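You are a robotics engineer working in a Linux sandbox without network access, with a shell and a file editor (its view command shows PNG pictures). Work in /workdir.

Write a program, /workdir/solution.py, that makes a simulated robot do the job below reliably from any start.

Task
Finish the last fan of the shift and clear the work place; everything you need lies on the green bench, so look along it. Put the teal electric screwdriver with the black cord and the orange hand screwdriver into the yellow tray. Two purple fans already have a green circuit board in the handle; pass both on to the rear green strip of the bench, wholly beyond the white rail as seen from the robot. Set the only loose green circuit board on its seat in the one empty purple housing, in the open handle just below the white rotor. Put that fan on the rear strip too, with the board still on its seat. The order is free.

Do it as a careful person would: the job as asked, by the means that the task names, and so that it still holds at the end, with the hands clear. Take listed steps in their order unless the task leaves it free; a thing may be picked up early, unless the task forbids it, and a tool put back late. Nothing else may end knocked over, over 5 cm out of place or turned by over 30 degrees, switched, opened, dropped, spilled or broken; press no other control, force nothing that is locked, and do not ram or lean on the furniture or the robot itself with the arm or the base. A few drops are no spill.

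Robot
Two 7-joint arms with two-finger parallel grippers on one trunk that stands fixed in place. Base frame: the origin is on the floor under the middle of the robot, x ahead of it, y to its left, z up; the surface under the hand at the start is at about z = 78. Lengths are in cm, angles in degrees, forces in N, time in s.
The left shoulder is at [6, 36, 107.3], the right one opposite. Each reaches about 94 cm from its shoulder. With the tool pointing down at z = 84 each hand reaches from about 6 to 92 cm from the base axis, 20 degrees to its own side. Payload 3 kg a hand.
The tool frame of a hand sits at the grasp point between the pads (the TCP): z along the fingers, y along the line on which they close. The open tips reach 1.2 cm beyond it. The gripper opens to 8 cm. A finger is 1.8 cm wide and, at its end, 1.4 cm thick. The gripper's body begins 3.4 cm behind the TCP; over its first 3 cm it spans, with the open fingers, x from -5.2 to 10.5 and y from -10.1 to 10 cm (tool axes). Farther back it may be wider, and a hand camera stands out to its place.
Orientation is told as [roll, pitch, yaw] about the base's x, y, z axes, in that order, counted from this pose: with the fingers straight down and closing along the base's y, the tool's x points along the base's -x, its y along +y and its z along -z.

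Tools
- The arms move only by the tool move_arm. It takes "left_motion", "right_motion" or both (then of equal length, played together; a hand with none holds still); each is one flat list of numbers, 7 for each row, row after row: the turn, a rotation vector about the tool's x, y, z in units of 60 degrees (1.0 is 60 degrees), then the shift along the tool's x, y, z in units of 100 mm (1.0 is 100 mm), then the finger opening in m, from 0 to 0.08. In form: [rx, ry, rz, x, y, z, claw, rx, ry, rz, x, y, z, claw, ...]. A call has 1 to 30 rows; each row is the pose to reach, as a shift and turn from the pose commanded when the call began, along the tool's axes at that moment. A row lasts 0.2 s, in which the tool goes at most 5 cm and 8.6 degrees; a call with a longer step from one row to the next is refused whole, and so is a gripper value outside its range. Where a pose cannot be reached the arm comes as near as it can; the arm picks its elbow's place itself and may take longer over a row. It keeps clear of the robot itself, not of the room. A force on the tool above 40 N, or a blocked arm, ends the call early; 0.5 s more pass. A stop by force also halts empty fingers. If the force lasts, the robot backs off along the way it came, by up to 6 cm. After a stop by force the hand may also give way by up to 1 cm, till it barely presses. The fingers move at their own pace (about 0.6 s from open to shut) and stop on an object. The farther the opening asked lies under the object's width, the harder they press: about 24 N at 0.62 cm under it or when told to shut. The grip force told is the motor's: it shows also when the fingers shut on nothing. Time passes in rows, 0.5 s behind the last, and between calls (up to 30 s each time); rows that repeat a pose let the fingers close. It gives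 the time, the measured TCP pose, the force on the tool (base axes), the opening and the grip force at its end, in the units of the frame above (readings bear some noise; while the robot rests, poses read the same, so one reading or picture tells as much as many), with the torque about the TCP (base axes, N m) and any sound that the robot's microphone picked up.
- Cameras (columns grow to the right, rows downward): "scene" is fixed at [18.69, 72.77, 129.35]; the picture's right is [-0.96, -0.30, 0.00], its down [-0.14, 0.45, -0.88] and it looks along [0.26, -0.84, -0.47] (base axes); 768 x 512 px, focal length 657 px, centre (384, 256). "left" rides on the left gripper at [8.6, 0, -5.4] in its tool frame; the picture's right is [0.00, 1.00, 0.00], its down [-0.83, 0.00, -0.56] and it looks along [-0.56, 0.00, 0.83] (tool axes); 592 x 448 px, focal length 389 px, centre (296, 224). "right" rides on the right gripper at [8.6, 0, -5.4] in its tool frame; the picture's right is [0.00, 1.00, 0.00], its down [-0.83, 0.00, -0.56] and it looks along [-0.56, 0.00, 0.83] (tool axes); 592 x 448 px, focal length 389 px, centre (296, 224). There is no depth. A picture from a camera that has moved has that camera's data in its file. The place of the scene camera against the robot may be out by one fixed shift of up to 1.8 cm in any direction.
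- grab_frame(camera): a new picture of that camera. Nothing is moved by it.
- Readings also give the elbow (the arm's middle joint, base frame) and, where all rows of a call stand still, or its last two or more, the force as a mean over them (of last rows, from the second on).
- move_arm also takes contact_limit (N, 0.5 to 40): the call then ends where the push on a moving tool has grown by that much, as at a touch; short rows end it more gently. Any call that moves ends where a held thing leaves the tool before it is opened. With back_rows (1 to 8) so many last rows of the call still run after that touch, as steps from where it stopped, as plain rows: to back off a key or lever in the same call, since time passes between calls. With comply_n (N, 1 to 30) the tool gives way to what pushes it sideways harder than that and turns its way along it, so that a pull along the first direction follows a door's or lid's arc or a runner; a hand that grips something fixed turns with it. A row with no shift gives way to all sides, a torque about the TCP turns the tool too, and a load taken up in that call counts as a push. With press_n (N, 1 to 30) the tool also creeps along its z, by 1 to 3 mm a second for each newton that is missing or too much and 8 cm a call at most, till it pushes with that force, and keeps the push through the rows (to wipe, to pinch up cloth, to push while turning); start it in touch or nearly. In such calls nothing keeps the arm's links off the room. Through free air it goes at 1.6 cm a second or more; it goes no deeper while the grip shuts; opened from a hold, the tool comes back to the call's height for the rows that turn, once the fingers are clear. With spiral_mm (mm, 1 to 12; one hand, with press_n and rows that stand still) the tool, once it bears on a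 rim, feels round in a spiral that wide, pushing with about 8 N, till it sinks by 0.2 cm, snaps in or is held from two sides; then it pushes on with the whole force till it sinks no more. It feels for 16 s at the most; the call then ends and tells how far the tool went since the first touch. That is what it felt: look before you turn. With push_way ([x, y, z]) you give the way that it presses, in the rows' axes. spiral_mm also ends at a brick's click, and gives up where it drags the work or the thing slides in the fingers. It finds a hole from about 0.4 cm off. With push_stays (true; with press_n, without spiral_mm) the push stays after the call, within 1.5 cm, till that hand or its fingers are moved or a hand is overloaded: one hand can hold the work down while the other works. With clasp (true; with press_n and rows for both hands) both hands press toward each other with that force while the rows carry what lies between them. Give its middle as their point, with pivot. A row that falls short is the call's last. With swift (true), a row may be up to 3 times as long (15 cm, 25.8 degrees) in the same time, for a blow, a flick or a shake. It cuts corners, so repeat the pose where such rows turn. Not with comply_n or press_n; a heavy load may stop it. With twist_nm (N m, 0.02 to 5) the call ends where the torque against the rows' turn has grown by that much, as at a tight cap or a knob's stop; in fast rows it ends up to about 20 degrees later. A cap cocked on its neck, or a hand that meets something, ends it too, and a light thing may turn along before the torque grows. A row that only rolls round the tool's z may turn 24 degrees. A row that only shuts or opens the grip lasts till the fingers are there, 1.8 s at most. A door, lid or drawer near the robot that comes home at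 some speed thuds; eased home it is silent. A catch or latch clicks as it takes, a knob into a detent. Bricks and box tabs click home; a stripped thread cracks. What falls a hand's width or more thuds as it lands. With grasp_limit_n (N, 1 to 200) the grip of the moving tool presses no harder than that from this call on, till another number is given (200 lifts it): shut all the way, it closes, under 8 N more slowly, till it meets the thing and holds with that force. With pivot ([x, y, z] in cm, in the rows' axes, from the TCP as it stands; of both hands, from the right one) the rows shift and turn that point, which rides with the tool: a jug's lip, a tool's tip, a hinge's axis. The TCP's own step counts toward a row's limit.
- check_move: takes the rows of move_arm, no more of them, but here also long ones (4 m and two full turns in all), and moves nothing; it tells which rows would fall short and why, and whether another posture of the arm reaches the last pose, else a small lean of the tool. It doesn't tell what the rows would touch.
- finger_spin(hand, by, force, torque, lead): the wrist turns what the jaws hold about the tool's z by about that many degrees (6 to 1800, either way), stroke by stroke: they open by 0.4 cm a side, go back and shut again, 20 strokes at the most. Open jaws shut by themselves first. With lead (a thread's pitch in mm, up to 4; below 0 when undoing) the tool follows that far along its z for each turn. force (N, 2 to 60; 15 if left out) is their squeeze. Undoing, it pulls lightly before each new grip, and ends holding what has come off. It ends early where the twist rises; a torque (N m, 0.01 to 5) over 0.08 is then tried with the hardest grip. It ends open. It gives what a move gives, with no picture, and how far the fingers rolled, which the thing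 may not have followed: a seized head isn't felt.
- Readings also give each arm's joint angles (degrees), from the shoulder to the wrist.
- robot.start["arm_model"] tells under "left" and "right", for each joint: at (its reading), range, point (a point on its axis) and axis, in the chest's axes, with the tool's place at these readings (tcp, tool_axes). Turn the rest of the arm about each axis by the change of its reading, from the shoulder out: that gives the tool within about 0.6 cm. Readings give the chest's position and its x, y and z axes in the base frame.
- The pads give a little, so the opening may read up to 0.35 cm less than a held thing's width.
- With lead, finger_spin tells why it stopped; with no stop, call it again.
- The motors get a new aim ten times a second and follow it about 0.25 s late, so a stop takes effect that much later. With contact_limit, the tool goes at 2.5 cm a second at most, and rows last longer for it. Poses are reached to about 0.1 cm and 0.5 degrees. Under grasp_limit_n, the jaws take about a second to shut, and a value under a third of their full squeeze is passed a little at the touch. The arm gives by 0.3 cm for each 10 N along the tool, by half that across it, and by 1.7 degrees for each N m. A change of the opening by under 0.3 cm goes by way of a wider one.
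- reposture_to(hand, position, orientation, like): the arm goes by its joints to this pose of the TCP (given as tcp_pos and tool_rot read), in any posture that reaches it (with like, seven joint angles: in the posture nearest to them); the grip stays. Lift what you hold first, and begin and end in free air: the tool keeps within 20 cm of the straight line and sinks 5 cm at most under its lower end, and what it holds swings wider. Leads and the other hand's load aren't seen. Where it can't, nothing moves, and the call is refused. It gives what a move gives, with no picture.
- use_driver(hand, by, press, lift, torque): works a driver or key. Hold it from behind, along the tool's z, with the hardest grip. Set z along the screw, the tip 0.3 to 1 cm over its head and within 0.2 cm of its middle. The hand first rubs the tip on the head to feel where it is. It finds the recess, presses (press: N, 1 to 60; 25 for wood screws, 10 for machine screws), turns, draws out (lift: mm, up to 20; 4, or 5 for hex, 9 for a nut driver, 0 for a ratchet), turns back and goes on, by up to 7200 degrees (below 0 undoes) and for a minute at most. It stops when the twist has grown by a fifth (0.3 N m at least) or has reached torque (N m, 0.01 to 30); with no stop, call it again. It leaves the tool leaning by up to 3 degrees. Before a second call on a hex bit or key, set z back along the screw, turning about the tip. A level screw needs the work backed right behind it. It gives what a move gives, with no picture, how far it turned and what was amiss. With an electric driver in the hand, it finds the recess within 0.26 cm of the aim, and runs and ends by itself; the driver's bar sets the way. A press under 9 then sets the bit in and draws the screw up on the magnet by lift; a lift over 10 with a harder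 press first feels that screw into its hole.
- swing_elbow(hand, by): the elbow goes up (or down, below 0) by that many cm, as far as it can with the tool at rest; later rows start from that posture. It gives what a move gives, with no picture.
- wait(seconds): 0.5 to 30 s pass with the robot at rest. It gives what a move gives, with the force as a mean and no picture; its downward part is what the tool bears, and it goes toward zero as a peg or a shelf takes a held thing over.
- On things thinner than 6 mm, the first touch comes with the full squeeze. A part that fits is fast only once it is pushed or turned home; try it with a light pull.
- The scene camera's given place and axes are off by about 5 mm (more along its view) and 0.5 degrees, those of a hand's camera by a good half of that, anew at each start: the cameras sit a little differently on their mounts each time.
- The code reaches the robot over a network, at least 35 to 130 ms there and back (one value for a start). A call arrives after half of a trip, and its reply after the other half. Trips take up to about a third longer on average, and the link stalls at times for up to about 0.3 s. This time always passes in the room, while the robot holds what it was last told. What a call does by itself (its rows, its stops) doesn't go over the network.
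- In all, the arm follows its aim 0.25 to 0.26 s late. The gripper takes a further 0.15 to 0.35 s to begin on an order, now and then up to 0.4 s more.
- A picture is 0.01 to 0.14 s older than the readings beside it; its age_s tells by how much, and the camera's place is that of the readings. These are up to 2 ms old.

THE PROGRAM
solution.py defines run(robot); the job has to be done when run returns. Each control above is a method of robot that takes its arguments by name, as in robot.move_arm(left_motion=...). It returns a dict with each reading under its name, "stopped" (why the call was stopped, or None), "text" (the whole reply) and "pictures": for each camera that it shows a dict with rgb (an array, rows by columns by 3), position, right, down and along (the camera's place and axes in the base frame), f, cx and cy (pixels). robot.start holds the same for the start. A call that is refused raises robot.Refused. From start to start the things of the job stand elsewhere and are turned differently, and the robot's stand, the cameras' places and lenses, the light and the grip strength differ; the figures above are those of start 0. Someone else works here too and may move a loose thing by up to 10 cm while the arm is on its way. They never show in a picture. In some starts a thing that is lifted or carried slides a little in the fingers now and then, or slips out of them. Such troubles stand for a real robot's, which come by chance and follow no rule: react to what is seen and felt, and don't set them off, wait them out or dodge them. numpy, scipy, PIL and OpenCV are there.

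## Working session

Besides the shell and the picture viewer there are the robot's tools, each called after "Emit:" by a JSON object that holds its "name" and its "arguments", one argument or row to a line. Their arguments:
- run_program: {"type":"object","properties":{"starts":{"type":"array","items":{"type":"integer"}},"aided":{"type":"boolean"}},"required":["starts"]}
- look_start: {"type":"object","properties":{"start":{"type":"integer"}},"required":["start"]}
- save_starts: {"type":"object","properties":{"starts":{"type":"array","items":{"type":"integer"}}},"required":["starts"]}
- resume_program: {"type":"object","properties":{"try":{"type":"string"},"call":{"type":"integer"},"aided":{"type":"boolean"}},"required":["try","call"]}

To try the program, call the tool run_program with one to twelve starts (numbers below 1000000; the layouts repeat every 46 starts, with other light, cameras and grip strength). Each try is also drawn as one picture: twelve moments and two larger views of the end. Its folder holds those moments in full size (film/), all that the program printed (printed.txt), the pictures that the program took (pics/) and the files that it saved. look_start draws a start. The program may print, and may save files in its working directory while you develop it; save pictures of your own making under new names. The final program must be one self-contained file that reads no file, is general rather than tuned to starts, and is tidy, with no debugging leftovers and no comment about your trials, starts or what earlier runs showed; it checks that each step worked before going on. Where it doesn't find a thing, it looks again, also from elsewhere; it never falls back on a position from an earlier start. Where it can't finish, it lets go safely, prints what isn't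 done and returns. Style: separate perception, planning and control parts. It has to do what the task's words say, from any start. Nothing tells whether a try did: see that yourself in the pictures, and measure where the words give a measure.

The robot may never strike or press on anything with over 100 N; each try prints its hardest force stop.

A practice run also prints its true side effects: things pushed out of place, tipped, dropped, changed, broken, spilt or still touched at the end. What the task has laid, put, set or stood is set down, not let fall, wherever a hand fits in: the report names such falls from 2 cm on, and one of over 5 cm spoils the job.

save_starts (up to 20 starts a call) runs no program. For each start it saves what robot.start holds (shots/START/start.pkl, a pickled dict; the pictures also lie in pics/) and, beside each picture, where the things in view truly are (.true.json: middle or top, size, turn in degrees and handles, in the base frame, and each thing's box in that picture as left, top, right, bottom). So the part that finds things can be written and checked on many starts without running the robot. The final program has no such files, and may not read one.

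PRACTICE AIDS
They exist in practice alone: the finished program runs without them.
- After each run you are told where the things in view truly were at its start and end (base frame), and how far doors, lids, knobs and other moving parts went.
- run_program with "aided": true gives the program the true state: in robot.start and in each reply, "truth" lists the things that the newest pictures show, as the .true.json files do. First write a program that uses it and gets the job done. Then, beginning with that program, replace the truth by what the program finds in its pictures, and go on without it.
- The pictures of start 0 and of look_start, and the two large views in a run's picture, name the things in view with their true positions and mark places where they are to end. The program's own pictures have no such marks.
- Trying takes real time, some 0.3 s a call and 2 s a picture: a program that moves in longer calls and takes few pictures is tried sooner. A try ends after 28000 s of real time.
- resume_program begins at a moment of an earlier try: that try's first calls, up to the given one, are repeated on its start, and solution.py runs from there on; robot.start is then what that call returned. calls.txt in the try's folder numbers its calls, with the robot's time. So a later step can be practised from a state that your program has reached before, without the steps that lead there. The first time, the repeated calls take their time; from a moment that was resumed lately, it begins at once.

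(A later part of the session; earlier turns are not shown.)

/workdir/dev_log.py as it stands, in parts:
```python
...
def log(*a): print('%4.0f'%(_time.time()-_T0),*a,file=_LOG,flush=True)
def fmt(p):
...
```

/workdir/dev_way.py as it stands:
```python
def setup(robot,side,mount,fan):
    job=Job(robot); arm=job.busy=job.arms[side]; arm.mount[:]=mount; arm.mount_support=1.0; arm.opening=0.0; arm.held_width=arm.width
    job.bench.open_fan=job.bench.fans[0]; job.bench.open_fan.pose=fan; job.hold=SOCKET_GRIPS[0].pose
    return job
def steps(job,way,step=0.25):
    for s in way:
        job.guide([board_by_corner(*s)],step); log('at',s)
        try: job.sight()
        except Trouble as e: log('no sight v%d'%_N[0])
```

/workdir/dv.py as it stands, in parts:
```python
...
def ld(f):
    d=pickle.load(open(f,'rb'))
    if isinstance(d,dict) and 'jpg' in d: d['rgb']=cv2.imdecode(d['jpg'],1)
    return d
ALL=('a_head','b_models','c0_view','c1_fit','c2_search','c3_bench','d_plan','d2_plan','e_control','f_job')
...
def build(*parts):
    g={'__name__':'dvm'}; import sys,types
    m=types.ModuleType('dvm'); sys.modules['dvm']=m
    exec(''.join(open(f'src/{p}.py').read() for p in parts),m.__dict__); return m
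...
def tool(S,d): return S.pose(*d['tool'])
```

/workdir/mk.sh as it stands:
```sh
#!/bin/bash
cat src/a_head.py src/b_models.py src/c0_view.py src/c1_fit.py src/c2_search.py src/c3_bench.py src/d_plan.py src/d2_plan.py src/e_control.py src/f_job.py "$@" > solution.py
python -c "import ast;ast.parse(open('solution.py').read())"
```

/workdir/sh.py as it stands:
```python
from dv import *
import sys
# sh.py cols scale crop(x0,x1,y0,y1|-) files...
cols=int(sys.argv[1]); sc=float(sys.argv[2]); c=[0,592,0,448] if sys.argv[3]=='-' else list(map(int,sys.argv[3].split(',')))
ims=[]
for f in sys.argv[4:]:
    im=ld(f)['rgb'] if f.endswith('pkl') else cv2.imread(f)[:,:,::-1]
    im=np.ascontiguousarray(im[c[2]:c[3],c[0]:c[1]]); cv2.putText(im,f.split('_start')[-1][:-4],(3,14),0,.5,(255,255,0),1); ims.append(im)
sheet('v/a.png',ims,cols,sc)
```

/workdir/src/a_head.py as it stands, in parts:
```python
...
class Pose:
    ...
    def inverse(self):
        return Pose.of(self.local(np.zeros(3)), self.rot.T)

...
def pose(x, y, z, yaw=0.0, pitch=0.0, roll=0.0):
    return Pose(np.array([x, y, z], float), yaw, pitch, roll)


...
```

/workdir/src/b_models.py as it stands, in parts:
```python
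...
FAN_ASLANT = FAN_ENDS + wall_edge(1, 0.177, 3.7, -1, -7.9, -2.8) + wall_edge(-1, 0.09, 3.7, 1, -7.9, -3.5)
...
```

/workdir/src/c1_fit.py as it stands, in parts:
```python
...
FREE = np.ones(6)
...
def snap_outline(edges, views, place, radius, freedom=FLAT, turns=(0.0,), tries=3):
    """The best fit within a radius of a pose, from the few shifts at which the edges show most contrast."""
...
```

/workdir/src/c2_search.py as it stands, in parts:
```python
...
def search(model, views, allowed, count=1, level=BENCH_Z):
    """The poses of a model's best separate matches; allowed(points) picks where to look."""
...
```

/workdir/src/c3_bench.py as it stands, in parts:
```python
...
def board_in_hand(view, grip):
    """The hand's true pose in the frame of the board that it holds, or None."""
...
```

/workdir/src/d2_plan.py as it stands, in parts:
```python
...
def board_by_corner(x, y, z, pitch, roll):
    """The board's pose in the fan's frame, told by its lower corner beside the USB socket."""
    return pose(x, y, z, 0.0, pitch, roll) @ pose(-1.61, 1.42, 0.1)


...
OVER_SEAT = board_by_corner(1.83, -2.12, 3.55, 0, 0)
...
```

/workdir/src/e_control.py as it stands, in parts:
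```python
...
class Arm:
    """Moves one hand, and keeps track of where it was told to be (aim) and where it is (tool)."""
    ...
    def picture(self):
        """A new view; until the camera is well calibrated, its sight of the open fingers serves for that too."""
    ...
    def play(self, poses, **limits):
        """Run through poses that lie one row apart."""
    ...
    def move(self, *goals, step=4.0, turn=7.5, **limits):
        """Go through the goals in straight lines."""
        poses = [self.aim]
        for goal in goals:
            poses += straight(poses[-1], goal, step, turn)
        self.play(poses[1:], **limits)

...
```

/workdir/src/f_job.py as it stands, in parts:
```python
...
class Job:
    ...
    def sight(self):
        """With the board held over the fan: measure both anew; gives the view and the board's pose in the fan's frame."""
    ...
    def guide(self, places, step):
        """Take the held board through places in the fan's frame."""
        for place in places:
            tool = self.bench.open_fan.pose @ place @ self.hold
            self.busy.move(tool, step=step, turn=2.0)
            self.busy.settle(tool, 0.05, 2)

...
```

Emit:
{"name": "run_program", "arguments": {
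  "starts": [1,4,5,6,7,8]
}}

```text
start 1: the program ran to its end; ended at 248 s after 139 calls; force stops 0; side effects: none; picture: runs/029_start1/film.png
truly, at the start (base frame, cm): electric screwdriver middle [29.7, -26.0, 79.9], turned 7.0 degrees; yellow tray middle [50.8, -39.7, 80.0], turned -91.0 degrees; hand screwdriver middle [28.2, 21.5, 79.5], turned -91.0 degrees; right finished fan housing middle [63.0, 18.7, 81.3], turned -93.0 degrees; rear bench strip top [84.0, 1.0, 78.0], turned -90.0 degrees; left finished fan housing middle [63.0, 28.0, 81.3], turned -96.0 degrees; circuit board middle [43.3, 8.2, 78.4], turned -77.0 degrees; current fan board seat top [42.7, -0.5, 80.8], turned 83.0 degrees; current fan housing middle [42.0, -0.8, 80.5], turned 83.0 degrees; wide display plug middle [58.3, 18.7, 81.6], turned 57.0 degrees; display lead middle [61.3, 18.0, 82.4]; motor lead middle [62.2, 20.5, 82.6]; screw tray middle [43.2, -14.9, 79.5], turned -100.0 degrees; narrow motor plug middle [60.6, 21.5, 81.5], turned -93.0 degrees; fitted circuit board middle [62.3, 18.5, 82.1], turned -93.0 degrees; wide display plug middle [60.3, 25.6, 81.5], turned -96.0 degrees
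truly, at the end (base frame, cm): electric screwdriver middle [29.7, -26.0, 79.9], turned 7.0 degrees; yellow tray middle [50.8, -39.7, 80.0], turned -91.0 degrees; hand screwdriver middle [28.2, 21.5, 79.5], turned -91.0 degrees; right finished fan housing middle [63.0, 18.7, 81.3], turned -93.0 degrees; rear bench strip top [84.0, 1.0, 78.0], turned -90.0 degrees; left finished fan housing middle [63.0, 28.0, 81.3], turned -96.0 degrees; circuit board middle [33.8, 0.1, 81.2], turned 48.0 degrees; current fan board seat top [33.8, 0.1, 80.8], turned 47.0 degrees; current fan housing middle [33.1, 0.3, 80.5], turned 47.0 degrees; screwdriver plug middle [57.6, -71.0, 86.5], turned -90.0 degrees; screwdriver cord middle [38.7, -63.8, 78.5]
truly, parts that move: current fan rotor turns from 0 (shut) to 360 (open) degrees: 0 at the start, 0 to 8.8 on the way, 8.8 at the end; torque ring turns from 0 (shut) to 180 (open) degrees: 45 at the start, 45 to 45 on the way, 45 at the end; start lever turns from 0 (shut) to 8 (open) degrees: -0 at the start, -0 to -0 on the way, -0 at the end; direction switch slides from 0 (shut) to 14 (open) mm: 0 at the start, 0 to 0 on the way, 0 at the end; screwdriver bit turns from 0 (shut) to 360 (open) degrees: -0 at the start, -0 to -0 on the way, -0 at the end
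All done.

start 4: the program ran to its end; ended at 303 s after 176 calls; force stops 0; side effects: none; picture: runs/029_start4/film.png
truly, at the start (base frame, cm): electric screwdriver middle [34.7, -16.0, 79.9], turned 7.0 degrees; yellow tray middle [55.8, -29.7, 80.0], turned -91.0 degrees; hand screwdriver middle [43.9, 32.3, 79.5], turned -175.0 degrees; right finished fan housing middle [68.0, 28.7, 81.3], turned -93.0 degrees; rear bench strip top [89.0, 11.0, 78.0], turned -90.0 degrees; left finished fan housing middle [68.0, 38.0, 81.3], turned -96.0 degrees; circuit board middle [61.8, 8.0, 78.4], turned 147.0 degrees; current fan board seat top [45.9, 13.9, 80.8], turned -68.0 degrees; current fan housing middle [46.4, 14.4, 80.5], turned -68.0 degrees; current fan rotor middle [50.9, 16.2, 82.0], turned to 0.0 degrees (shut 0.0, open 360.0); motor lead middle [44.5, 15.1, 81.6]; display lead middle [45.3, 12.9, 81.6]; narrow motor plug middle [41.7, 13.7, 80.8], turned 46.0 degrees; wide display plug middle [42.4, 11.9, 80.8], turned 17.0 degrees; wide display plug middle [63.3, 28.7, 81.6], turned 57.0 degrees; display lead middle [66.3, 28.0, 82.4]
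truly, at the end (base frame, cm): electric screwdriver middle [34.7, -16.0, 79.9], turned 7.0 degrees; yellow tray middle [55.8, -29.7, 80.0], turned -91.0 degrees; hand screwdriver middle [43.9, 32.3, 79.5], turned -175.0 degrees; right finished fan housing middle [68.0, 28.7, 81.3], turned -93.0 degrees; rear bench strip top [89.0, 11.0, 78.0], turned -90.0 degrees; left finished fan housing middle [68.0, 38.0, 81.3], turned -96.0 degrees; circuit board middle [43.6, 13.7, 81.2], turned -66.0 degrees; current fan housing middle [44.1, 14.2, 80.5], turned -67.0 degrees; screwdriver plug middle [62.6, -61.0, 86.5], turned -90.0 degrees; screwdriver cord middle [43.7, -53.8, 78.5]; narrow motor plug middle [63.4, 38.6, 81.6], turned 4.0 degrees; motor lead middle [66.5, 38.7, 82.4]; fitted circuit board middle [67.3, 37.7, 82.1], turned -96.0 degrees; display lead middle [67.0, 36.2, 82.6]; wide display plug middle [65.3, 35.6, 81.5], turned -96.0 degrees
truly, parts that move: current fan rotor turns from 0 (shut) to 360 (open) degrees: 0 at the start, 0 to 2.4 on the way, 2.2 at the end; torque ring turns from 0 (shut) to 180 (open) degrees: 45 at the start, 45 to 45 on the way, 45 at the end; screwdriver bit turns from 0 (shut) to 360 (open) degrees: -0 at the start, -0 to -0 on the way, -0 at the end; right finished fan rotor turns from 0 (shut) to 360 (open) degrees: -0 at the start, -0 to -0 on the way, -0 at the end; direction switch slides from 0 (shut) to 14 (open) mm: 0 at the start, 0 to 0 on the way, 0 at the end; start lever turns from 0 (shut) to 8 (open) degrees: -0 at the start, -0 to -0 on the way, -0 at the end
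board onto its seat: the hand bears on something
All done.

start 5: the program ran to its end; ended at 368 s after 226 calls; force stops 0; side effects: none; picture: runs/029_start5/film.png
truly, at the start (base frame, cm): electric screwdriver middle [34.7, -21.0, 79.9], turned 7.0 degrees; yellow tray middle [58.8, -36.6, 80.1], turned 176.0 degrees; hand screwdriver middle [43.4, 21.9, 79.5], turned -8.0 degrees; right finished fan housing middle [68.0, 23.7, 81.3], turned -93.0 degrees; rear bench strip top [89.0, 6.0, 78.0], turned -90.0 degrees; left finished fan housing middle [68.0, 33.0, 81.3], turned -96.0 degrees; circuit board middle [60.0, -7.8, 78.4], turned -173.0 degrees; current fan board seat top [48.8, 7.6, 80.8], turned -135.0 degrees; current fan housing middle [49.5, 7.4, 80.5], turned -135.0 degrees; motor lead middle [67.2, 25.5, 82.6]; display lead middle [66.3, 23.0, 82.4]; display lead middle [67.0, 31.2, 82.6]; wide display plug middle [63.3, 23.7, 81.6], turned 57.0 degrees; fitted circuit board middle [67.3, 23.5, 82.1], turned -93.0 degrees; narrow motor plug middle [65.6, 26.5, 81.5], turned -93.0 degrees; motor lead middle [66.5, 33.7, 82.4]
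truly, at the end (base frame, cm): electric screwdriver middle [34.7, -21.0, 79.9], turned 7.0 degrees; yellow tray middle [58.8, -36.6, 80.1], turned 176.0 degrees; hand screwdriver middle [43.4, 21.9, 79.5], turned -8.0 degrees; right finished fan housing middle [68.0, 23.7, 81.3], turned -93.0 degrees; rear bench strip top [89.0, 6.0, 78.0], turned -90.0 degrees; left finished fan housing middle [68.0, 33.0, 81.3], turned -96.0 degrees; circuit board middle [45.8, 6.0, 81.6], turned -127.0 degrees; current fan board seat top [46.2, 6.4, 80.8], turned -119.0 degrees; current fan housing middle [46.9, 6.3, 80.5], turned -119.0 degrees; screwdriver plug middle [62.6, -66.0, 86.5], turned -90.0 degrees; screwdriver cord middle [43.7, -58.8, 78.6]; narrow motor plug middle [63.4, 33.6, 81.6], turned 4.0 degrees
truly, parts that move: current fan rotor turns from 0 (shut) to 360 (open) degrees: 0 at the start, -1.8 to 1.4 on the way, -1.4 at the end; start lever turns from 0 (shut) to 8 (open) degrees: -0 at the start, -0 to -0 on the way, -0 at the end; voltage knob turns from 0 (shut) to 240 (open) degrees: 0 at the start, 0 to 0 on the way, 0 at the end; tester switch turns from 0 (shut) to 24 (open) degrees: -0 at the start, -0 to -0 on the way, -0 at the end; screwdriver bit turns from 0 (shut) to 360 (open) degrees: -0 at the start, -0 to -0 on the way, -0 at the end; right finished fan rotor turns from 0 (shut) to 360 (open) degrees: -0 at the start, -0 to -0 on the way, -0 at the end; direction switch slides from 0 (shut) to 14 (open) mm: 0 at the start, 0 to 0 on the way, 0 at the end; torque ring turns from 0 (shut) to 180 (open) degrees: 45 at the start, 45 to 45 on the way, 45 at the end
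board onto its seat: the hand bears on something
board onto its seat: the held board or the fan under it is not where it should be
board onto its seat: the hand bears on something
Not done: board onto its seat

start 6: the program ran to its end; ended at 299 s after 177 calls; force stops 0; side effects: none; picture: runs/029_start6/film.png
truly, at the start (base frame, cm): electric screwdriver middle [29.7, -26.0, 79.9], turned 7.0 degrees; yellow tray middle [50.8, -39.7, 80.0], turned -91.0 degrees; hand screwdriver middle [47.3, 36.3, 79.5], turned -88.0 degrees; right finished fan housing middle [63.0, 18.7, 81.3], turned -93.0 degrees; rear bench strip top [84.0, 1.0, 78.0], turned -90.0 degrees; left finished fan housing middle [63.0, 28.0, 81.3], turned -96.0 degrees; circuit board middle [46.7, 10.2, 78.4], turned -77.0 degrees; current fan board seat top [37.8, 10.4, 80.8], turned -170.0 degrees; current fan housing middle [38.2, 9.8, 80.5], turned -170.0 degrees; left finished fan rotor middle [67.8, 27.5, 82.8], turned to -0.0 degrees (shut 0.0, open 360.0); display lead middle [62.0, 26.2, 82.6]; motor lead middle [61.5, 28.7, 82.4]; fitted circuit board middle [62.3, 27.7, 82.1], turned -96.0 degrees; motor lead middle [62.2, 20.5, 82.6]; right finished fan rotor middle [67.8, 18.5, 82.8], turned to -0.0 degrees (shut 0.0, open 360.0); wide display plug middle [60.3, 25.6, 81.5], turned -96.0 degrees
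truly, at the end (base frame, cm): electric screwdriver middle [29.7, -26.0, 79.9], turned 7.0 degrees; yellow tray middle [50.8, -39.7, 80.0], turned -91.0 degrees; hand screwdriver middle [47.3, 36.3, 79.5], turned -88.0 degrees; right finished fan housing middle [63.0, 18.7, 81.3], turned -93.0 degrees; rear bench strip top [84.0, 1.0, 78.0], turned -90.0 degrees; left finished fan housing middle [63.0, 28.0, 81.3], turned -96.0 degrees; circuit board middle [37.8, 3.7, 81.2], turned -169.0 degrees; current fan board seat top [37.7, 3.7, 80.8], turned -169.0 degrees; current fan housing middle [38.2, 3.1, 80.5], turned -169.0 degrees; screwdriver plug middle [57.6, -71.0, 86.5], turned -90.0 degrees; screwdriver cord middle [38.7, -63.8, 78.5]
truly, parts that move: left finished fan rotor turns from 0 (shut) to 360 (open) degrees: -0 at the start, -0 to -0 on the way, -0 at the end; right finished fan rotor turns from 0 (shut) to 360 (open) degrees: -0 at the start, -0 to -0 on the way, -0 at the end; current fan rotor turns from 0 (shut) to 360 (open) degrees: 0 at the start, 0 to 1.9 on the way, 1.9 at the end; torque ring turns from 0 (shut) to 180 (open) degrees: 45 at the start, 45 to 45 on the way, 45 at the end; screwdriver bit turns from 0 (shut) to 360 (open) degrees: -0 at the start, -0 to -0 on the way, -0 at the end; voltage knob turns from 0 (shut) to 240 (open) degrees: 0 at the start, 0 to 0 on the way, 0 at the end; tester switch turns from 0 (shut) to 24 (open) degrees: -0 at the start, -0 to -0 on the way, -0 at the end; start lever turns from 0 (shut) to 8 (open) degrees: -0 at the start, -0 to -0 on the way, -0 at the end
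board onto its seat: the held thing left the fingers
board onto its seat: the hand bears on something
All done.

start 7: the program ran to its end; ended at 326 s after 185 calls; force stops 0; side effects: none; picture: runs/029_start7/film.png
truly, at the start (base frame, cm): electric screwdriver middle [34.7, -21.0, 79.9], turned 7.0 degrees; yellow tray middle [55.8, -34.7, 80.0], turned -91.0 degrees; hand screwdriver middle [51.9, 35.0, 79.5], turned 96.0 degrees; right finished fan housing middle [68.0, 23.7, 81.3], turned -93.0 degrees; rear bench strip top [89.0, 6.0, 78.0], turned -90.0 degrees; left finished fan housing middle [68.0, 33.0, 81.3], turned -96.0 degrees; circuit board middle [61.9, -12.7, 78.4], turned 79.0 degrees; current fan board seat top [47.0, 11.4, 80.8], turned -124.0 degrees; current fan housing middle [47.8, 11.3, 80.5], turned -124.0 degrees; wide display plug middle [63.3, 23.7, 81.6], turned 57.0 degrees; display lead middle [66.3, 23.0, 82.4]; motor lead middle [67.2, 25.5, 82.6]; narrow motor plug middle [65.6, 26.5, 81.5], turned -93.0 degrees; fitted circuit board middle [67.3, 23.5, 82.1], turned -93.0 degrees; display lead middle [67.0, 31.2, 82.6]; narrow motor plug middle [63.4, 33.6, 81.6], turned 4.0 degrees
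truly, at the end (base frame, cm): electric screwdriver middle [34.7, -21.0, 79.9], turned 7.0 degrees; yellow tray middle [55.8, -34.7, 80.0], turned -91.0 degrees; hand screwdriver middle [51.9, 35.0, 79.5], turned 96.0 degrees; right finished fan housing middle [68.0, 23.7, 81.3], turned -93.0 degrees; rear bench strip top [89.0, 6.0, 78.0], turned -90.0 degrees; left finished fan housing middle [68.0, 33.0, 81.3], turned -96.0 degrees; circuit board middle [58.3, 11.1, 81.2], turned -141.0 degrees; current fan board seat top [58.3, 11.1, 80.8], turned -141.0 degrees; current fan housing middle [58.9, 10.8, 80.5], turned -141.0 degrees; voltage knob middle [45.8, 69.7, 84.9], turned to 0.0 degrees (shut 0.0, open 240.0); screwdriver plug middle [62.6, -66.0, 86.5], turned -90.0 degrees; screwdriver cord middle [43.7, -58.8, 78.5]; motor tester middle [45.5, 75.5, 81.0], turned -90.0 degrees; tester cord middle [59.3, 80.3, 79.0]; tester plug middle [62.6, 89.0, 86.5], turned -90.0 degrees
truly, parts that move: current fan rotor turns from 0 (shut) to 360 (open) degrees: -0 at the start, -0 to 3 on the way, 2.5 at the end; torque ring turns from 0 (shut) to 180 (open) degrees: 45 at the start, 45 to 45 on the way, 45 at the end; voltage knob turns from 0 (shut) to 240 (open) degrees: 0 at the start, 0 to 0 on the way, 0 at the end; start lever turns from 0 (shut) to 8 (open) degrees: -0 at the start, -0 to -0 on the way, -0 at the end; tester switch turns from 0 (shut) to 24 (open) degrees: -0 at the start, -0 to -0 on the way, -0 at the end; right finished fan rotor turns from 0 (shut) to 360 (open) degrees: -0 at the start, -0 to -0 on the way, -0 at the end; direction switch slides from 0 (shut) to 14 (open) mm: 0 at the start, 0 to 0 on the way, 0 at the end; screwdriver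 bit turns from 0 (shut) to 360 (open) degrees: -0 at the start, -0 to -0 on the way, -0 at the end
All done.

start 8: the program ran to its end; ended at 277 s after 152 calls; force stops 0; side effects: none; picture: runs/029_start8/film.png
truly, at the start (base frame, cm): electric screwdriver middle [34.7, -16.0, 79.9], turned 7.0 degrees; yellow tray middle [55.8, -29.7, 80.0], turned -91.0 degrees; hand screwdriver middle [45.1, 31.7, 79.5], turned 3.0 degrees; right finished fan housing middle [68.0, 28.7, 81.3], turned -93.0 degrees; rear bench strip top [89.0, 11.0, 78.0], turned -90.0 degrees; left finished fan housing middle [68.0, 38.0, 81.3], turned -96.0 degrees; circuit board middle [61.9, 14.2, 78.4], turned 77.0 degrees; current fan board seat top [38.5, 11.1, 80.8], turned -35.0 degrees; current fan housing middle [38.6, 11.8, 80.5], turned -35.0 degrees; screw middle [46.5, -7.0, 80.1], turned -32.0 degrees; screw middle [46.6, -6.4, 80.1], turned -70.0 degrees; rusty screw middle [45.8, -7.5, 80.1], turned -68.0 degrees; screw middle [45.9, -6.9, 80.1], turned -40.0 degrees; screw middle [46.7, -5.8, 80.1], turned -48.0 degrees; screw middle [46.1, -5.7, 80.1], turned -54.0 degrees; screw middle [46.2, -5.1, 80.1], turned -4.0 degrees
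truly, at the end (base frame, cm): electric screwdriver middle [34.7, -16.0, 79.9], turned 7.0 degrees; yellow tray middle [55.8, -29.7, 80.0], turned -91.0 degrees; hand screwdriver middle [45.1, 31.7, 79.5], turned 3.0 degrees; right finished fan housing middle [68.0, 28.7, 81.3], turned -93.0 degrees; rear bench strip top [89.0, 11.0, 78.0], turned -90.0 degrees; left finished fan housing middle [68.0, 38.0, 81.3], turned -96.0 degrees; circuit board middle [38.5, 11.3, 81.2], turned -40.0 degrees; current fan board seat top [38.5, 11.3, 80.8], turned -40.0 degrees; current fan housing middle [38.7, 12.0, 80.5], turned -40.0 degrees; voltage knob middle [45.8, 74.7, 84.9], turned to 0.0 degrees (shut 0.0, open 240.0); screwdriver plug middle [62.6, -61.0, 86.5], turned -90.0 degrees; screwdriver cord middle [43.7, -53.8, 78.5]; motor tester middle [45.5, 80.5, 81.0], turned -90.0 degrees; fitted circuit board middle [67.3, 37.7, 82.1], turned -96.0 degrees
truly, parts that move: voltage knob turns from 0 (shut) to 240 (open) degrees: 0 at the start, 0 to 0 on the way, 0 at the end; direction switch slides from 0 (shut) to 14 (open) mm: 0 at the start, 0 to 0 on the way, 0 at the end; start lever turns from 0 (shut) to 8 (open) degrees: -0 at the start, -0 to -0 on the way, -0 at the end; torque ring turns from 0 (shut) to 180 (open) degrees: 45 at the start, 45 to 45 on the way, 45 at the end; screwdriver bit turns from 0 (shut) to 360 (open) degrees: -0 at the start, -0 to -0 on the way, -0 at the end; current fan rotor turns from 0 (shut) to 360 (open) degrees: 0 at the start, 0 to 1.1 on the way, 0.6 at the end; right finished fan rotor turns from 0 (shut) to 360 (open) degrees: -0 at the start, -0 to -0 on the way, -0 at the end; left finished fan rotor turns from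 0 (shut) to 360 (open) degrees: -0 at the start, -0 to -0 on the way, -0 at the end
board onto its seat: the held thing left the fingers
board onto its seat: the hand bears on something
All done.
```

```bash
cd /workdir && cat > sg.py <<'E'
import sys,re
r=sys.argv[1]
for s in sys.argv[2:]:
    print('==',s)
    for l in open(f'runs/{r}_start{s}/log.txt'):
        m=re.search(r'sight (v\d+) corner \((.*?)\) hold \((.*?)\|(.*?)\) fan \((.*?)\|(\S+)',l)
        if m: print(m[1],m[2],'H',m[3].split()[0],m[3].split()[2],*m[4].split()[1:],'F',m[5],m[6])
        elif 'lead_is' in l: print('  lead',l.split()[-1])
        elif re.search('seated|TROUBLE|> seat_board|unwind',l): print('  ',l[5:].strip()[:130])
E
python sg.py 029 1 4 5 6 7 8
```

```text
== 1
   > seat_board  right None
v24 0.18 -2.00 5.51|-0.9 30.0 7.4 H -1.25 1.43 5.9 -0.1 F 0.06 -0.01 0.03 0.1
v25 0.23 -2.02 3.77|-0.1 29.7 7.9 H -1.25 1.44 5.8 -0.2 F -0.01 -0.01 0.02 -0.0
v26 1.11 -2.10 3.21|-2.9 19.2 9.1 H -1.25 1.45 4.6 0.9 F 0.26 0.04 0.01 2.1
  lead False
v27 1.28 -2.12 3.09|-0.7 20.1 7.8 H -1.21 1.49 4.7 0.7 F 0.07 0.02 -0.01 0.5
  lead True
v28 1.48 -2.35 3.65|-2.2 -2.3 -1.0 H -1.18 1.53 5.3 -0.2 F 0.26 0.21 0.01 2.7
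v29 1.56 -2.33 3.52|-1.4 -0.0 -0.1 H -1.17 1.54 5.3 -0.1 F 0.20 0.19 -0.00 1.2
v30 1.70 -2.21 3.59|-0.8 -0.4 0.2 H -1.17 1.54 5.2 -0.1 F 0.11 -0.01 -0.00 0.7
v31 1.68 -2.14 3.43|-1.1 0.2 0.3 H -1.17 1.53 5.5 -0.4 F 0.14 -0.02 0.01 1.4
v32 1.77 -2.14 3.23|0.8 -0.9 0.3 H -1.14 1.53 4.6 -0.1 F 0.13 -0.03 -0.02 -1.1
   seated True (-0.03 0.02 0.14|0.8 -0.9 0.3)
   unwind right (31.55 -3.26 102.00|220.2 34.2 0.0) [-20, -2, 66, 149, -141, 2, -32]
   seated True (-0.04 -0.06 0.03|0.5 0.8 0.4)
== 4
   > seat_board  right None
v24 0.14 -1.89 5.37|0.7 29.8 9.3 H -1.20 1.55 5.9 0.6 F 0.04 0.02 0.05 0.3
v25 0.26 -2.02 3.85|-0.3 29.5 8.1 H -1.20 1.53 5.8 0.5 F 0.01 -0.01 -0.00 0.1
v26 1.06 -2.10 3.21|-3.1 19.9 8.1 H -1.20 1.54 5.7 0.6 F 0.34 0.07 0.02 2.6
  lead False
v27 1.26 -2.05 3.11|-1.5 20.4 7.8 H -1.20 1.53 5.7 0.5 F 0.18 0.02 -0.00 1.5
  lead True
v28 1.61 -2.34 3.76|-2.3 -3.1 0.0 H -1.21 1.54 5.4 0.4 F 0.26 0.12 -0.02 2.4
v29 1.83 -2.21 3.58|-0.7 0.0 -0.1 H -1.20 1.53 5.5 0.2 F 0.02 -0.00 0.01 0.7
   TROUBLE Touched the hand bears on something (42.51 14.10 82.90|118.1 5.6 0.2) [26, 38, 31, 108, -34, 46, -41]
   seated False (0.01 0.05 0.18|-1.0 1.4 6.0)
   > seat_board  right True
v34 1.70 -2.22 3.12|0.4 -0.1 4.4 H -1.11 1.58 4.5 -1.6 F -0.04 0.12 0.04 -1.3
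v35 1.88 -1.98 3.48|0.8 0.6 0.5 H -1.10 1.59 5.3 -0.9 F -0.09 -0.14 0.01 -0.6
v36 2.09 -1.92 3.62|1.0 -0.7 0.1 H -1.10 1.58 5.0 -0.9 F -0.23 -0.11 -0.00 -1.2
v37 1.85 -2.11 3.56|0.3 0.0 0.0 H -1.10 1.59 5.2 -0.9 F -0.03 0.01 -0.00 -0.2
v38 1.75 -2.14 3.22|1.7 -1.9 0.4 H -1.07 1.56 3.4 -0.7 F 0.03 -0.04 0.03 -1.6
   seated True (-0.07 -0.01 0.11|1.7 -1.9 0.4)
   seated True (-0.05 -0.03 0.07|1.2 0.9 -0.1)
== 5
   > seat_board  right None
v26 0.11 -2.00 5.27|0.4 32.8 9.1 H -1.28 1.50 8.6 0.9 F -0.00 0.05 0.01 0.2
v27 0.21 -2.06 3.83|-0.3 29.6 7.7 H -1.26 1.51 8.2 0.8 F 0.02 -0.02 -0.00 0.0
v28 1.25 -2.05 3.17|-1.5 20.7 7.5 H -1.27 1.49 9.1 0.3 F 0.17 0.05 0.02 1.6
  lead False
v29 1.24 -2.04 3.05|-1.4 20.7 7.5 H -1.28 1.49 9.4 0.1 F 0.18 0.04 -0.02 1.4
  lead True
v30 1.48 -2.36 3.73|-2.6 -4.3 0.5 H -1.27 1.51 8.3 0.7 F 0.34 0.14 0.01 2.8
v31 1.59 -2.29 3.59|-0.4 0.1 -0.7 H -1.28 1.51 8.2 0.3 F 0.14 0.11 0.02 0.8
v32 1.79 -2.11 3.51|-0.4 0.2 0.2 H -1.27 1.51 8.2 0.6 F 0.02 -0.04 -0.03 0.3
   TROUBLE Touched the hand bears on something (45.66 8.25 82.96|52.3 7.9 0.5) [28, 34, 22, 110, -16, 47, 7]
   seated False (-0.05 -0.06 0.31|2.7 7.8 2.0)
   > seat_board  right True
v37 1.78 -2.22 3.35|1.4 8.1 2.0 H -1.21 1.54 6.1 -0.2 F 0.02 -0.00 0.03 1.0
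v38 1.86 -2.12 3.59|-0.0 2.1 -1.3 H -1.31 1.40 8.2 -1.6 F -0.00 -0.01 -0.01 -0.0
v39 1.94 -2.02 3.55|1.0 1.3 -1.1 H -1.36 1.28 9.6 -2.5 F -0.10 -0.01 0.03 -0.5
v40 1.94 -2.10 3.65|0.3 -0.4 -0.3 H -1.38 1.28 9.4 -2.8 F -0.07 -0.06 -0.07 -0.4
v42 1.87 -2.11 3.37|2.5 -2.7 3.1 H -1.22 1.55 6.2 0.4 F -0.05 0.13 0.06 -2.6
v43 1.78 -2.02 3.50|-0.9 -0.2 -0.1 H -1.22 1.55 5.7 0.6 F 0.03 -0.11 0.01 1.4
v44 2.05 -1.96 3.62|1.1 -0.2 -0.0 H -1.20 1.56 5.7 0.7 F -0.13 -0.10 -0.00 -1.2
   TROUBLE Unseen the held board or the fan under it is not where it should be (45.92 8.26 83.25|50.9 5.6 0.7) [30, 32, 19, 112, -14,
   seated False (0.51 -0.19 0.39|-9.8 -10.1 -2.5)
   > seat_board  right True
   TROUBLE Touched the hand bears on something (46.29 8.14 83.00|49.4 16.2 2.7) [32, 37, 17, 102, -10, 59, 4]
== 6
   > seat_board  right None
   TROUBLE Slipped the held thing left the fingers (45.83 11.23 81.26|103.4 -5.9 0.0) [31, 35, 18, 114, -11, 30, -48]
   > seat_board  right None
v30 0.12 -1.86 5.46|0.6 30.8 9.3 H -1.22 1.43 6.8 0.9 F 0.06 -0.01 0.03 0.3
v31 0.14 -2.01 3.78|-0.4 29.7 8.2 H -1.22 1.42 6.4 0.9 F -0.00 -0.03 -0.00 0.2
v32 1.07 -2.23 3.16|-2.8 19.5 7.8 H -1.22 1.42 6.1 0.5 F 0.36 0.10 0.01 3.0
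  lead False
v33 1.28 -2.03 3.07|-1.7 20.0 7.8 H -1.19 1.44 6.1 0.5 F 0.09 -0.03 0.03 1.2
  lead True
v34 2.04 -2.09 3.83|0.8 -3.3 0.2 H -1.24 1.42 5.8 0.7 F -0.01 -0.01 -0.04 -0.5
v35 1.90 -2.09 3.49|0.2 0.2 0.0 H -1.21 1.43 5.8 0.7 F -0.06 -0.01 0.03 -0.3
v36 1.89 -2.27 3.38|-0.8 -0.9 0.8 H -1.19 1.43 4.8 1.5 F -0.08 0.02 -0.11 0.6
   seated False (0.13 -0.07 0.31|-0.8 -0.9 0.8)
v37 1.85 -2.13 3.42|1.0 0.2 -0.2 H -1.20 1.44 4.8 1.3 F 0.03 0.09 0.09 -0.7
v38 1.81 -2.08 3.55|0.2 0.4 -0.4 H -1.19 1.43 5.2 0.9 F -0.02 -0.01 0.02 -0.0
   TROUBLE Touched the hand bears on something (38.70 4.76 82.80|13.3 5.4 0.8) [36, 22, 14, 130, -3, 33, 38]
   seated True (-0.05 -0.04 0.03|-0.0 0.4 0.4)
== 7
   > seat_board  left None
v24 0.02 -1.96 5.40|-0.2 25.9 10.2 H -0.98 1.65 2.1 2.0 F 0.07 -0.00 0.02 0.4
v25 0.27 -2.13 3.83|-0.4 29.6 7.9 H -1.00 1.61 2.0 2.1 F 0.01 0.05 0.02 0.1
v26 1.27 -1.99 3.10|-1.9 21.2 7.0 H -1.04 1.61 3.0 1.0 F 0.14 -0.08 0.02 1.6
  lead True
v27 1.63 -2.02 3.69|-2.4 -1.6 0.1 H -1.13 1.56 4.5 1.0 F 0.24 -0.19 -0.01 2.4
v28 1.54 -2.17 3.56|-3.4 0.3 -0.6 H -1.11 1.55 4.9 0.3 F 0.12 -0.09 -0.01 3.5
v29 1.55 -2.16 3.47|-2.3 0.4 0.2 H -1.10 1.56 4.9 0.4 F 0.12 0.01 0.03 2.3
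v30 1.62 -2.09 3.52|-2.2 -0.9 1.2 H -1.09 1.59 3.9 1.1 F 0.16 -0.02 -0.02 1.8
v31 1.72 -2.12 3.31|0.4 -0.2 -1.5 H -1.07 1.48 3.8 -0.5 F 0.03 -0.05 0.01 -0.2
   seated False (-0.07 0.05 0.21|0.4 -0.2 -1.5)
v32 1.73 -2.24 3.54|-0.5 -0.3 -0.9 H -1.09 1.49 3.5 -1.3 F 0.07 0.09 -0.03 0.3
v33 1.80 -2.11 3.54|0.1 0.2 -0.3 H -1.14 1.41 3.7 -1.7 F -0.01 -0.01 0.02 -0.0
v35 1.63 -2.23 3.32|-0.7 1.4 1.4 H -1.08 1.53 5.1 -0.4 F 0.10 0.08 -0.00 0.7
v36 1.88 -2.13 3.59|0.5 1.2 -1.2 H -1.15 1.43 6.3 -1.5 F -0.01 0.01 0.03 -0.3
v37 1.82 -2.13 3.63|-0.1 -0.1 -0.2 H -1.18 1.39 6.3 -1.8 F 0.00 -0.01 -0.01 0.0
   seated True (-0.04 -0.01 0.04|0.4 0.0 0.3)
== 8
   > seat_board  left None
   TROUBLE Slipped the held thing left the fingers (53.21 12.79 81.61|-142.2 -2.4 -0.1) [-5, 26, 28, 130, -21, 29, -102]
   > seat_board  left None
v27 0.19 -2.03 5.42|0.8 30.6 9.1 H -1.28 1.47 6.8 0.4 F 0.03 0.02 -0.03 0.3
v28 0.10 -1.96 3.85|-0.5 30.5 7.7 H -1.26 1.48 7.1 0.4 F 0.01 0.00 0.05 0.1
v29 1.03 -2.16 3.28|-3.3 19.5 8.3 H -1.28 1.48 6.3 0.8 F 0.39 0.10 -0.04 3.2
  lead False
v30 1.30 -1.89 3.12|-0.7 20.2 7.6 H -1.26 1.50 6.4 0.2 F 0.10 -0.15 0.01 0.9
  lead True
v31 2.22 -1.95 3.67|2.8 -3.1 0.3 H -1.26 1.50 6.6 0.4 F -0.26 -0.01 -0.01 -2.7
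v32 2.14 -1.96 3.61|3.9 -1.9 0.8 H -1.19 1.52 4.5 1.1 F -0.12 0.01 0.05 -4.3
v33 1.85 -2.13 3.52|-0.2 -0.0 -0.1 H -1.20 1.52 4.5 0.9 F -0.03 -0.01 -0.03 -0.1
   TROUBLE Touched the hand bears on something (37.13 11.29 82.72|141.6 4.3 1.0) [-31, 16, 59, 156, -47, 17, -146]
   unwind left (33.75 8.94 102.00|202.3 34.2 0.0) [-86, 9, 137, 158, -69, 42, -47]
   seated True (-0.05 -0.02 0.03|-0.2 1.3 -0.2)
```

```bash
cd /workdir && grep -n "grab_frame" runs/029_start5/calls.txt | sed -n 32p; grep -E "mount_from_fan" runs/029_start5/log.txt; python -c "
from dv import *
S=build(*ALL)
d=ld('runs/029_start5/v32.pkl'); print(d['side'],d['mount'].round(4).tolist(),d['tool'])
"; python sh.py 4 1.1 140,430,130,390 runs/029_start5/v{30,32,37,41,42,45}.pkl runs/029_start6/v{35,36}.pkl runs/029_start4/v{29,34}.pkl runs/029_start7/v{31,34}.pkl
```

```text
125:125 230.0 s grab_frame
 265    mount_from_fan [v18 v19 v20 ..4] (46.42 7.43 78.00|-134.9 0.0 0.0) => fit0.98(46.43 7.47 78.00|-134.8 0.0 0.0)
right [-0.0301, 0.0644, 0.5923, 0.0296, 0.124, 0.054] [np.float64(45.76), np.float64(8.24), np.float64(83.14), 51.9, 8.0, 0.4]
```

View /workdir/v/a.png

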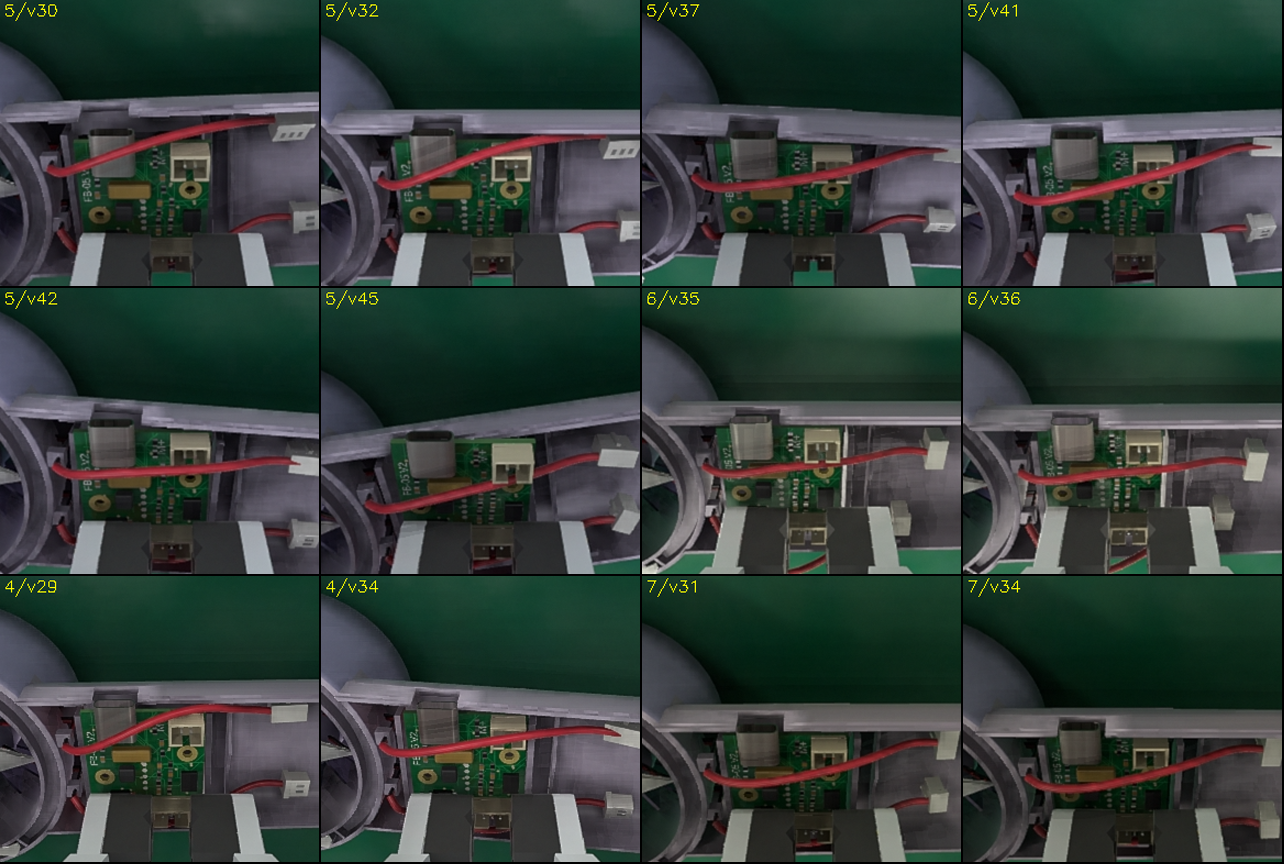

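```bash
cd /workdir && cat >> dev_way.py <<'E'
_rd=Arm.read
def _read(a,r):
    a.F=np.array(r[a.side+'_wrist_force']); a.M=np.array(r[a.side+'_ft_torque']); return _rd(a,r)
Arm.read=_read
def fsteps(job,way,step=0.1):
    arm=job.busy; fan=job.bench.open_fan.pose
    for s in way:
        t=fan@board_by_corner(*s)@job.hold
        arm.move(t,step=step,turn=2.0); arm.play([arm.aim]*4)
        c=fan.inverse()@arm.tool@job.hold.inverse()@pose(1.61,-1.42,-0.1)
        v=arm.picture(); f=snap_outline(FAN_ASLANT,[v],fan,0.5,FREE); h=board_in_hand(v,job.hold)
        log('at',s,fmt(c),'F',(arm.F@fan.rot).round(1),'M',(100*arm.M@fan.rot).round(0),'fan%.2f'%f.support,fmt(fan.inverse()@f.pose),fmt(h))
E
cat > dev_x.py <<'E'
def run(robot):
    job=setup(robot,'right',[-0.0301, 0.0644, 0.5923, 0.0296, 0.124, 0.054],None)
    job.hold=pose(-1.27,-0.6,1.51,180,8.2,0.5)
    f=job.busy.tool@job.hold.inverse()@OVER_SEAT.inverse(); job.bench.open_fan.pose=pose(*f.pos[:2],78,f.yaw)
    job.sight(); job.guide([OVER_SEAT],0.1); job.sight()
    fsteps(job,[(1.83,-2.1,3.5,3,4),(1.83,-2.1,3.35,3,4),(1.83,-2.1,3.25,3,4),(1.83,-2.1,3.17,3,4),(1.86,-2.24,3.15,3,4),(1.86,-2.23,3.15,3,2),(1.86,-2.23,3.15,3,0),(1.86,-2.23,3.15,1.5,0),(1.86,-2.22,3.14,0,0),(1.86,-2.22,3.08,0,0)])
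E
./mk.sh dev_log.py dev_way.py dev_x.py
```

```text
(no output)
```

Emit:
{"name": "resume_program", "arguments": {
  "try": "029_start5",
  "call": 124
}}

```text
start 5: the program ran to its end; ended at 260 s after 34 calls; force stops 0; side effects: board is still touched; fan lead is still touched; picture: runs/030_start5/film.png
truly, at the start (base frame, cm): electric screwdriver middle [34.7, -21.0, 79.9], turned 7.0 degrees; yellow tray middle [58.8, -36.6, 80.1], turned 176.0 degrees; hand screwdriver middle [43.4, 21.9, 79.5], turned -8.0 degrees; right finished fan housing middle [68.0, 23.7, 81.3], turned -93.0 degrees; rear bench strip top [89.0, 6.0, 78.0], turned -90.0 degrees; left finished fan housing middle [68.0, 33.0, 81.3], turned -96.0 degrees; circuit board middle [60.0, -7.8, 78.4], turned -173.0 degrees; current fan board seat top [48.8, 7.6, 80.8], turned -135.0 degrees; current fan housing middle [49.5, 7.4, 80.5], turned -135.0 degrees; motor lead middle [67.2, 25.5, 82.6]; display lead middle [66.3, 23.0, 82.4]; display lead middle [67.0, 31.2, 82.6]; wide display plug middle [63.3, 23.7, 81.6], turned 57.0 degrees; fitted circuit board middle [67.3, 23.5, 82.1], turned -93.0 degrees; narrow motor plug middle [65.6, 26.5, 81.5], turned -93.0 degrees; motor lead middle [66.5, 33.7, 82.4]
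truly, at the end (base frame, cm): electric screwdriver middle [34.7, -21.0, 79.9], turned 7.0 degrees; yellow tray middle [58.8, -36.6, 80.1], turned 176.0 degrees; hand screwdriver middle [43.4, 21.9, 79.5], turned -8.0 degrees; right finished fan housing middle [68.0, 23.7, 81.3], turned -93.0 degrees; rear bench strip top [89.0, 6.0, 78.0], turned -90.0 degrees; left finished fan housing middle [68.0, 33.0, 81.3], turned -96.0 degrees; circuit board middle [45.3, 6.7, 81.5], turned -129.0 degrees; current fan board seat top [45.3, 6.7, 80.5], turned -126.0 degrees; current fan housing middle [46.0, 6.6, 80.3], turned -126.0 degrees; motor lead middle [45.8, 8.6, 81.0]; display lead middle [43.9, 6.5, 81.8]; narrow motor plug middle [43.2, 10.2, 80.1], turned 76.0 degrees; wide display plug middle [41.5, 7.9, 80.8], turned 55.0 degrees; current fan rotor middle [49.8, 3.9, 82.4], turned to 1.4 degrees (shut 0.0, open 360.0); screw tray middle [48.2, -9.9, 79.5], turned -100.0 degrees; screwdriver bit middle [33.6, -8.2, 79.9], turned to -0.0 degrees (shut 0.0, open 360.0)
truly, parts that move: current fan rotor turns from 0 (shut) to 360 (open) degrees: 0 at the start, 0 to 1.4 on the way, 1.4 at the end; start lever turns from 0 (shut) to 8 (open) degrees: -0 at the start, -0 to -0 on the way, -0 at the end; screwdriver bit turns from 0 (shut) to 360 (open) degrees: -0 at the start, -0 to -0 on the way, -0 at the end; right finished fan rotor turns from 0 (shut) to 360 (open) degrees: -0 at the start, -0 to -0 on the way, -0 at the end; torque ring turns from 0 (shut) to 180 (open) degrees: 45 at the start, 45 to 45 on the way, 45 at the end
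```

```bash
cd /workdir && cut -c6-220 runs/030_start5/log.txt; python sh.py 4 1.1 140,430,130,390 runs/030_start5/v{2,4,5,6,7,9,11,12}.pkl
```

```text
   sight v1 corner (1.81 -2.21 3.58|0.8 -0.3 0.3) hold (-1.18 -0.59 1.48|-179.8 7.8 0.6) fan (-0.02 0.09 0.02|-1.0 -0.0 0.0)
   sight v2 corner (1.76 -2.16 3.58|-0.2 0.2 -0.4) hold (-1.19 -0.60 1.47|-179.8 8.0 0.3) fan (0.03 0.05 -0.01|0.0 -0.0 0.0)
at (1.83, -2.1, 3.5, 3, 4) (1.86 -2.02 3.34|-0.1 3.2 3.7) F [-0.2 -0.5 -0.4] M [-2.  2. -3.] fan0.88 (0.04 0.07 -0.00|0.7 0.3 -0.1) (-1.19 -0.59 1.47|-179.8 8.0 0.4)
at (1.83, -2.1, 3.35, 3, 4) (1.89 -2.00 3.20|-0.1 3.2 3.7) F [-0.1  0.3  0.7] M [-0. -3.  0.] fan0.89 (0.06 0.09 -0.02|0.7 0.3 -0.1) (-1.16 -0.61 1.49|-179.9 7.9 0.2)
at (1.83, -2.1, 3.25, 3, 4) (1.89 -2.00 3.20|-0.1 3.2 3.7) F [ 0.3 -0.1  0.3] M [ 1. -2. -1.] fan0.88 (0.06 0.09 -0.02|0.6 0.4 -0.1) (-1.17 -0.61 1.49|-179.8 7.8 0.3)
at (1.83, -2.1, 3.17, 3, 4) (1.88 -2.00 3.13|-0.1 3.2 3.8) F [ 0.2 -0.2  1.6] M [ 3. -4. -3.] fan0.91 (0.05 0.08 -0.03|0.9 0.3 0.1) (-1.17 -0.60 1.50|-179.9 7.8 0.2)
at (1.86, -2.24, 3.15, 3, 4) (1.89 -2.14 3.06|-0.1 3.2 3.8) F [0.3 0.3 1.8] M [ 4. -3. -1.] fan0.64 (0.18 -0.02 0.07|-0.8 -1.1 2.2) (-1.16 -0.59 1.50|-179.8 7.3 0.5)
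at (1.86, -2.23, 3.15, 3, 2) (1.90 -2.25 3.08|-0.2 2.8 2.0) F [-0.3  0.2  3.5] M [ 9. -6. -3.] fan0.57 (-0.46 0.04 -0.33|-0.2 1.5 2.4) (-1.17 -0.58 1.46|-179.7 7.0 0.9)
at (1.86, -2.23, 3.15, 3, 0) (1.87 -2.27 3.11|0.1 3.0 -0.2) F [-0.5 -1.   3.3] M [ 3. -2.  1.] fan0.44 (-0.46 -0.03 -0.31|0.4 0.9 1.7) (-1.14 -0.58 1.47|-179.6 5.4 1.6)
at (1.86, -2.23, 3.15, 1.5, 0) (1.87 -2.24 3.18|0.1 1.7 -0.1) F [-0.5 -0.7  3.1] M [ 6. -3. -1.] fan0.54 (0.34 -0.12 0.19|-0.2 -3.6 2.9) (-1.15 -0.57 1.47|-179.6 5.2 1.6)
at (1.86, -2.22, 3.14, 0, 0) (1.85 -2.25 3.21|0.2 0.3 0.1) F [-0.5 -1.   3.4] M [7. 3. 1.] fan0.40 (-0.26 -0.03 0.07|-2.5 -1.0 4.1) (-1.13 -0.56 1.47|-179.6 5.3 2.0)
at (1.86, -2.22, 3.08, 0, 0) (1.85 -2.25 3.19|0.2 0.3 0.1) F [-0.4  0.   4.5] M [7. 3. 0.] fan0.39 (-0.04 -0.24 0.08|-0.2 -1.9 0.7) (-1.14 -0.56 1.47|-179.4 5.2 2.3)
```

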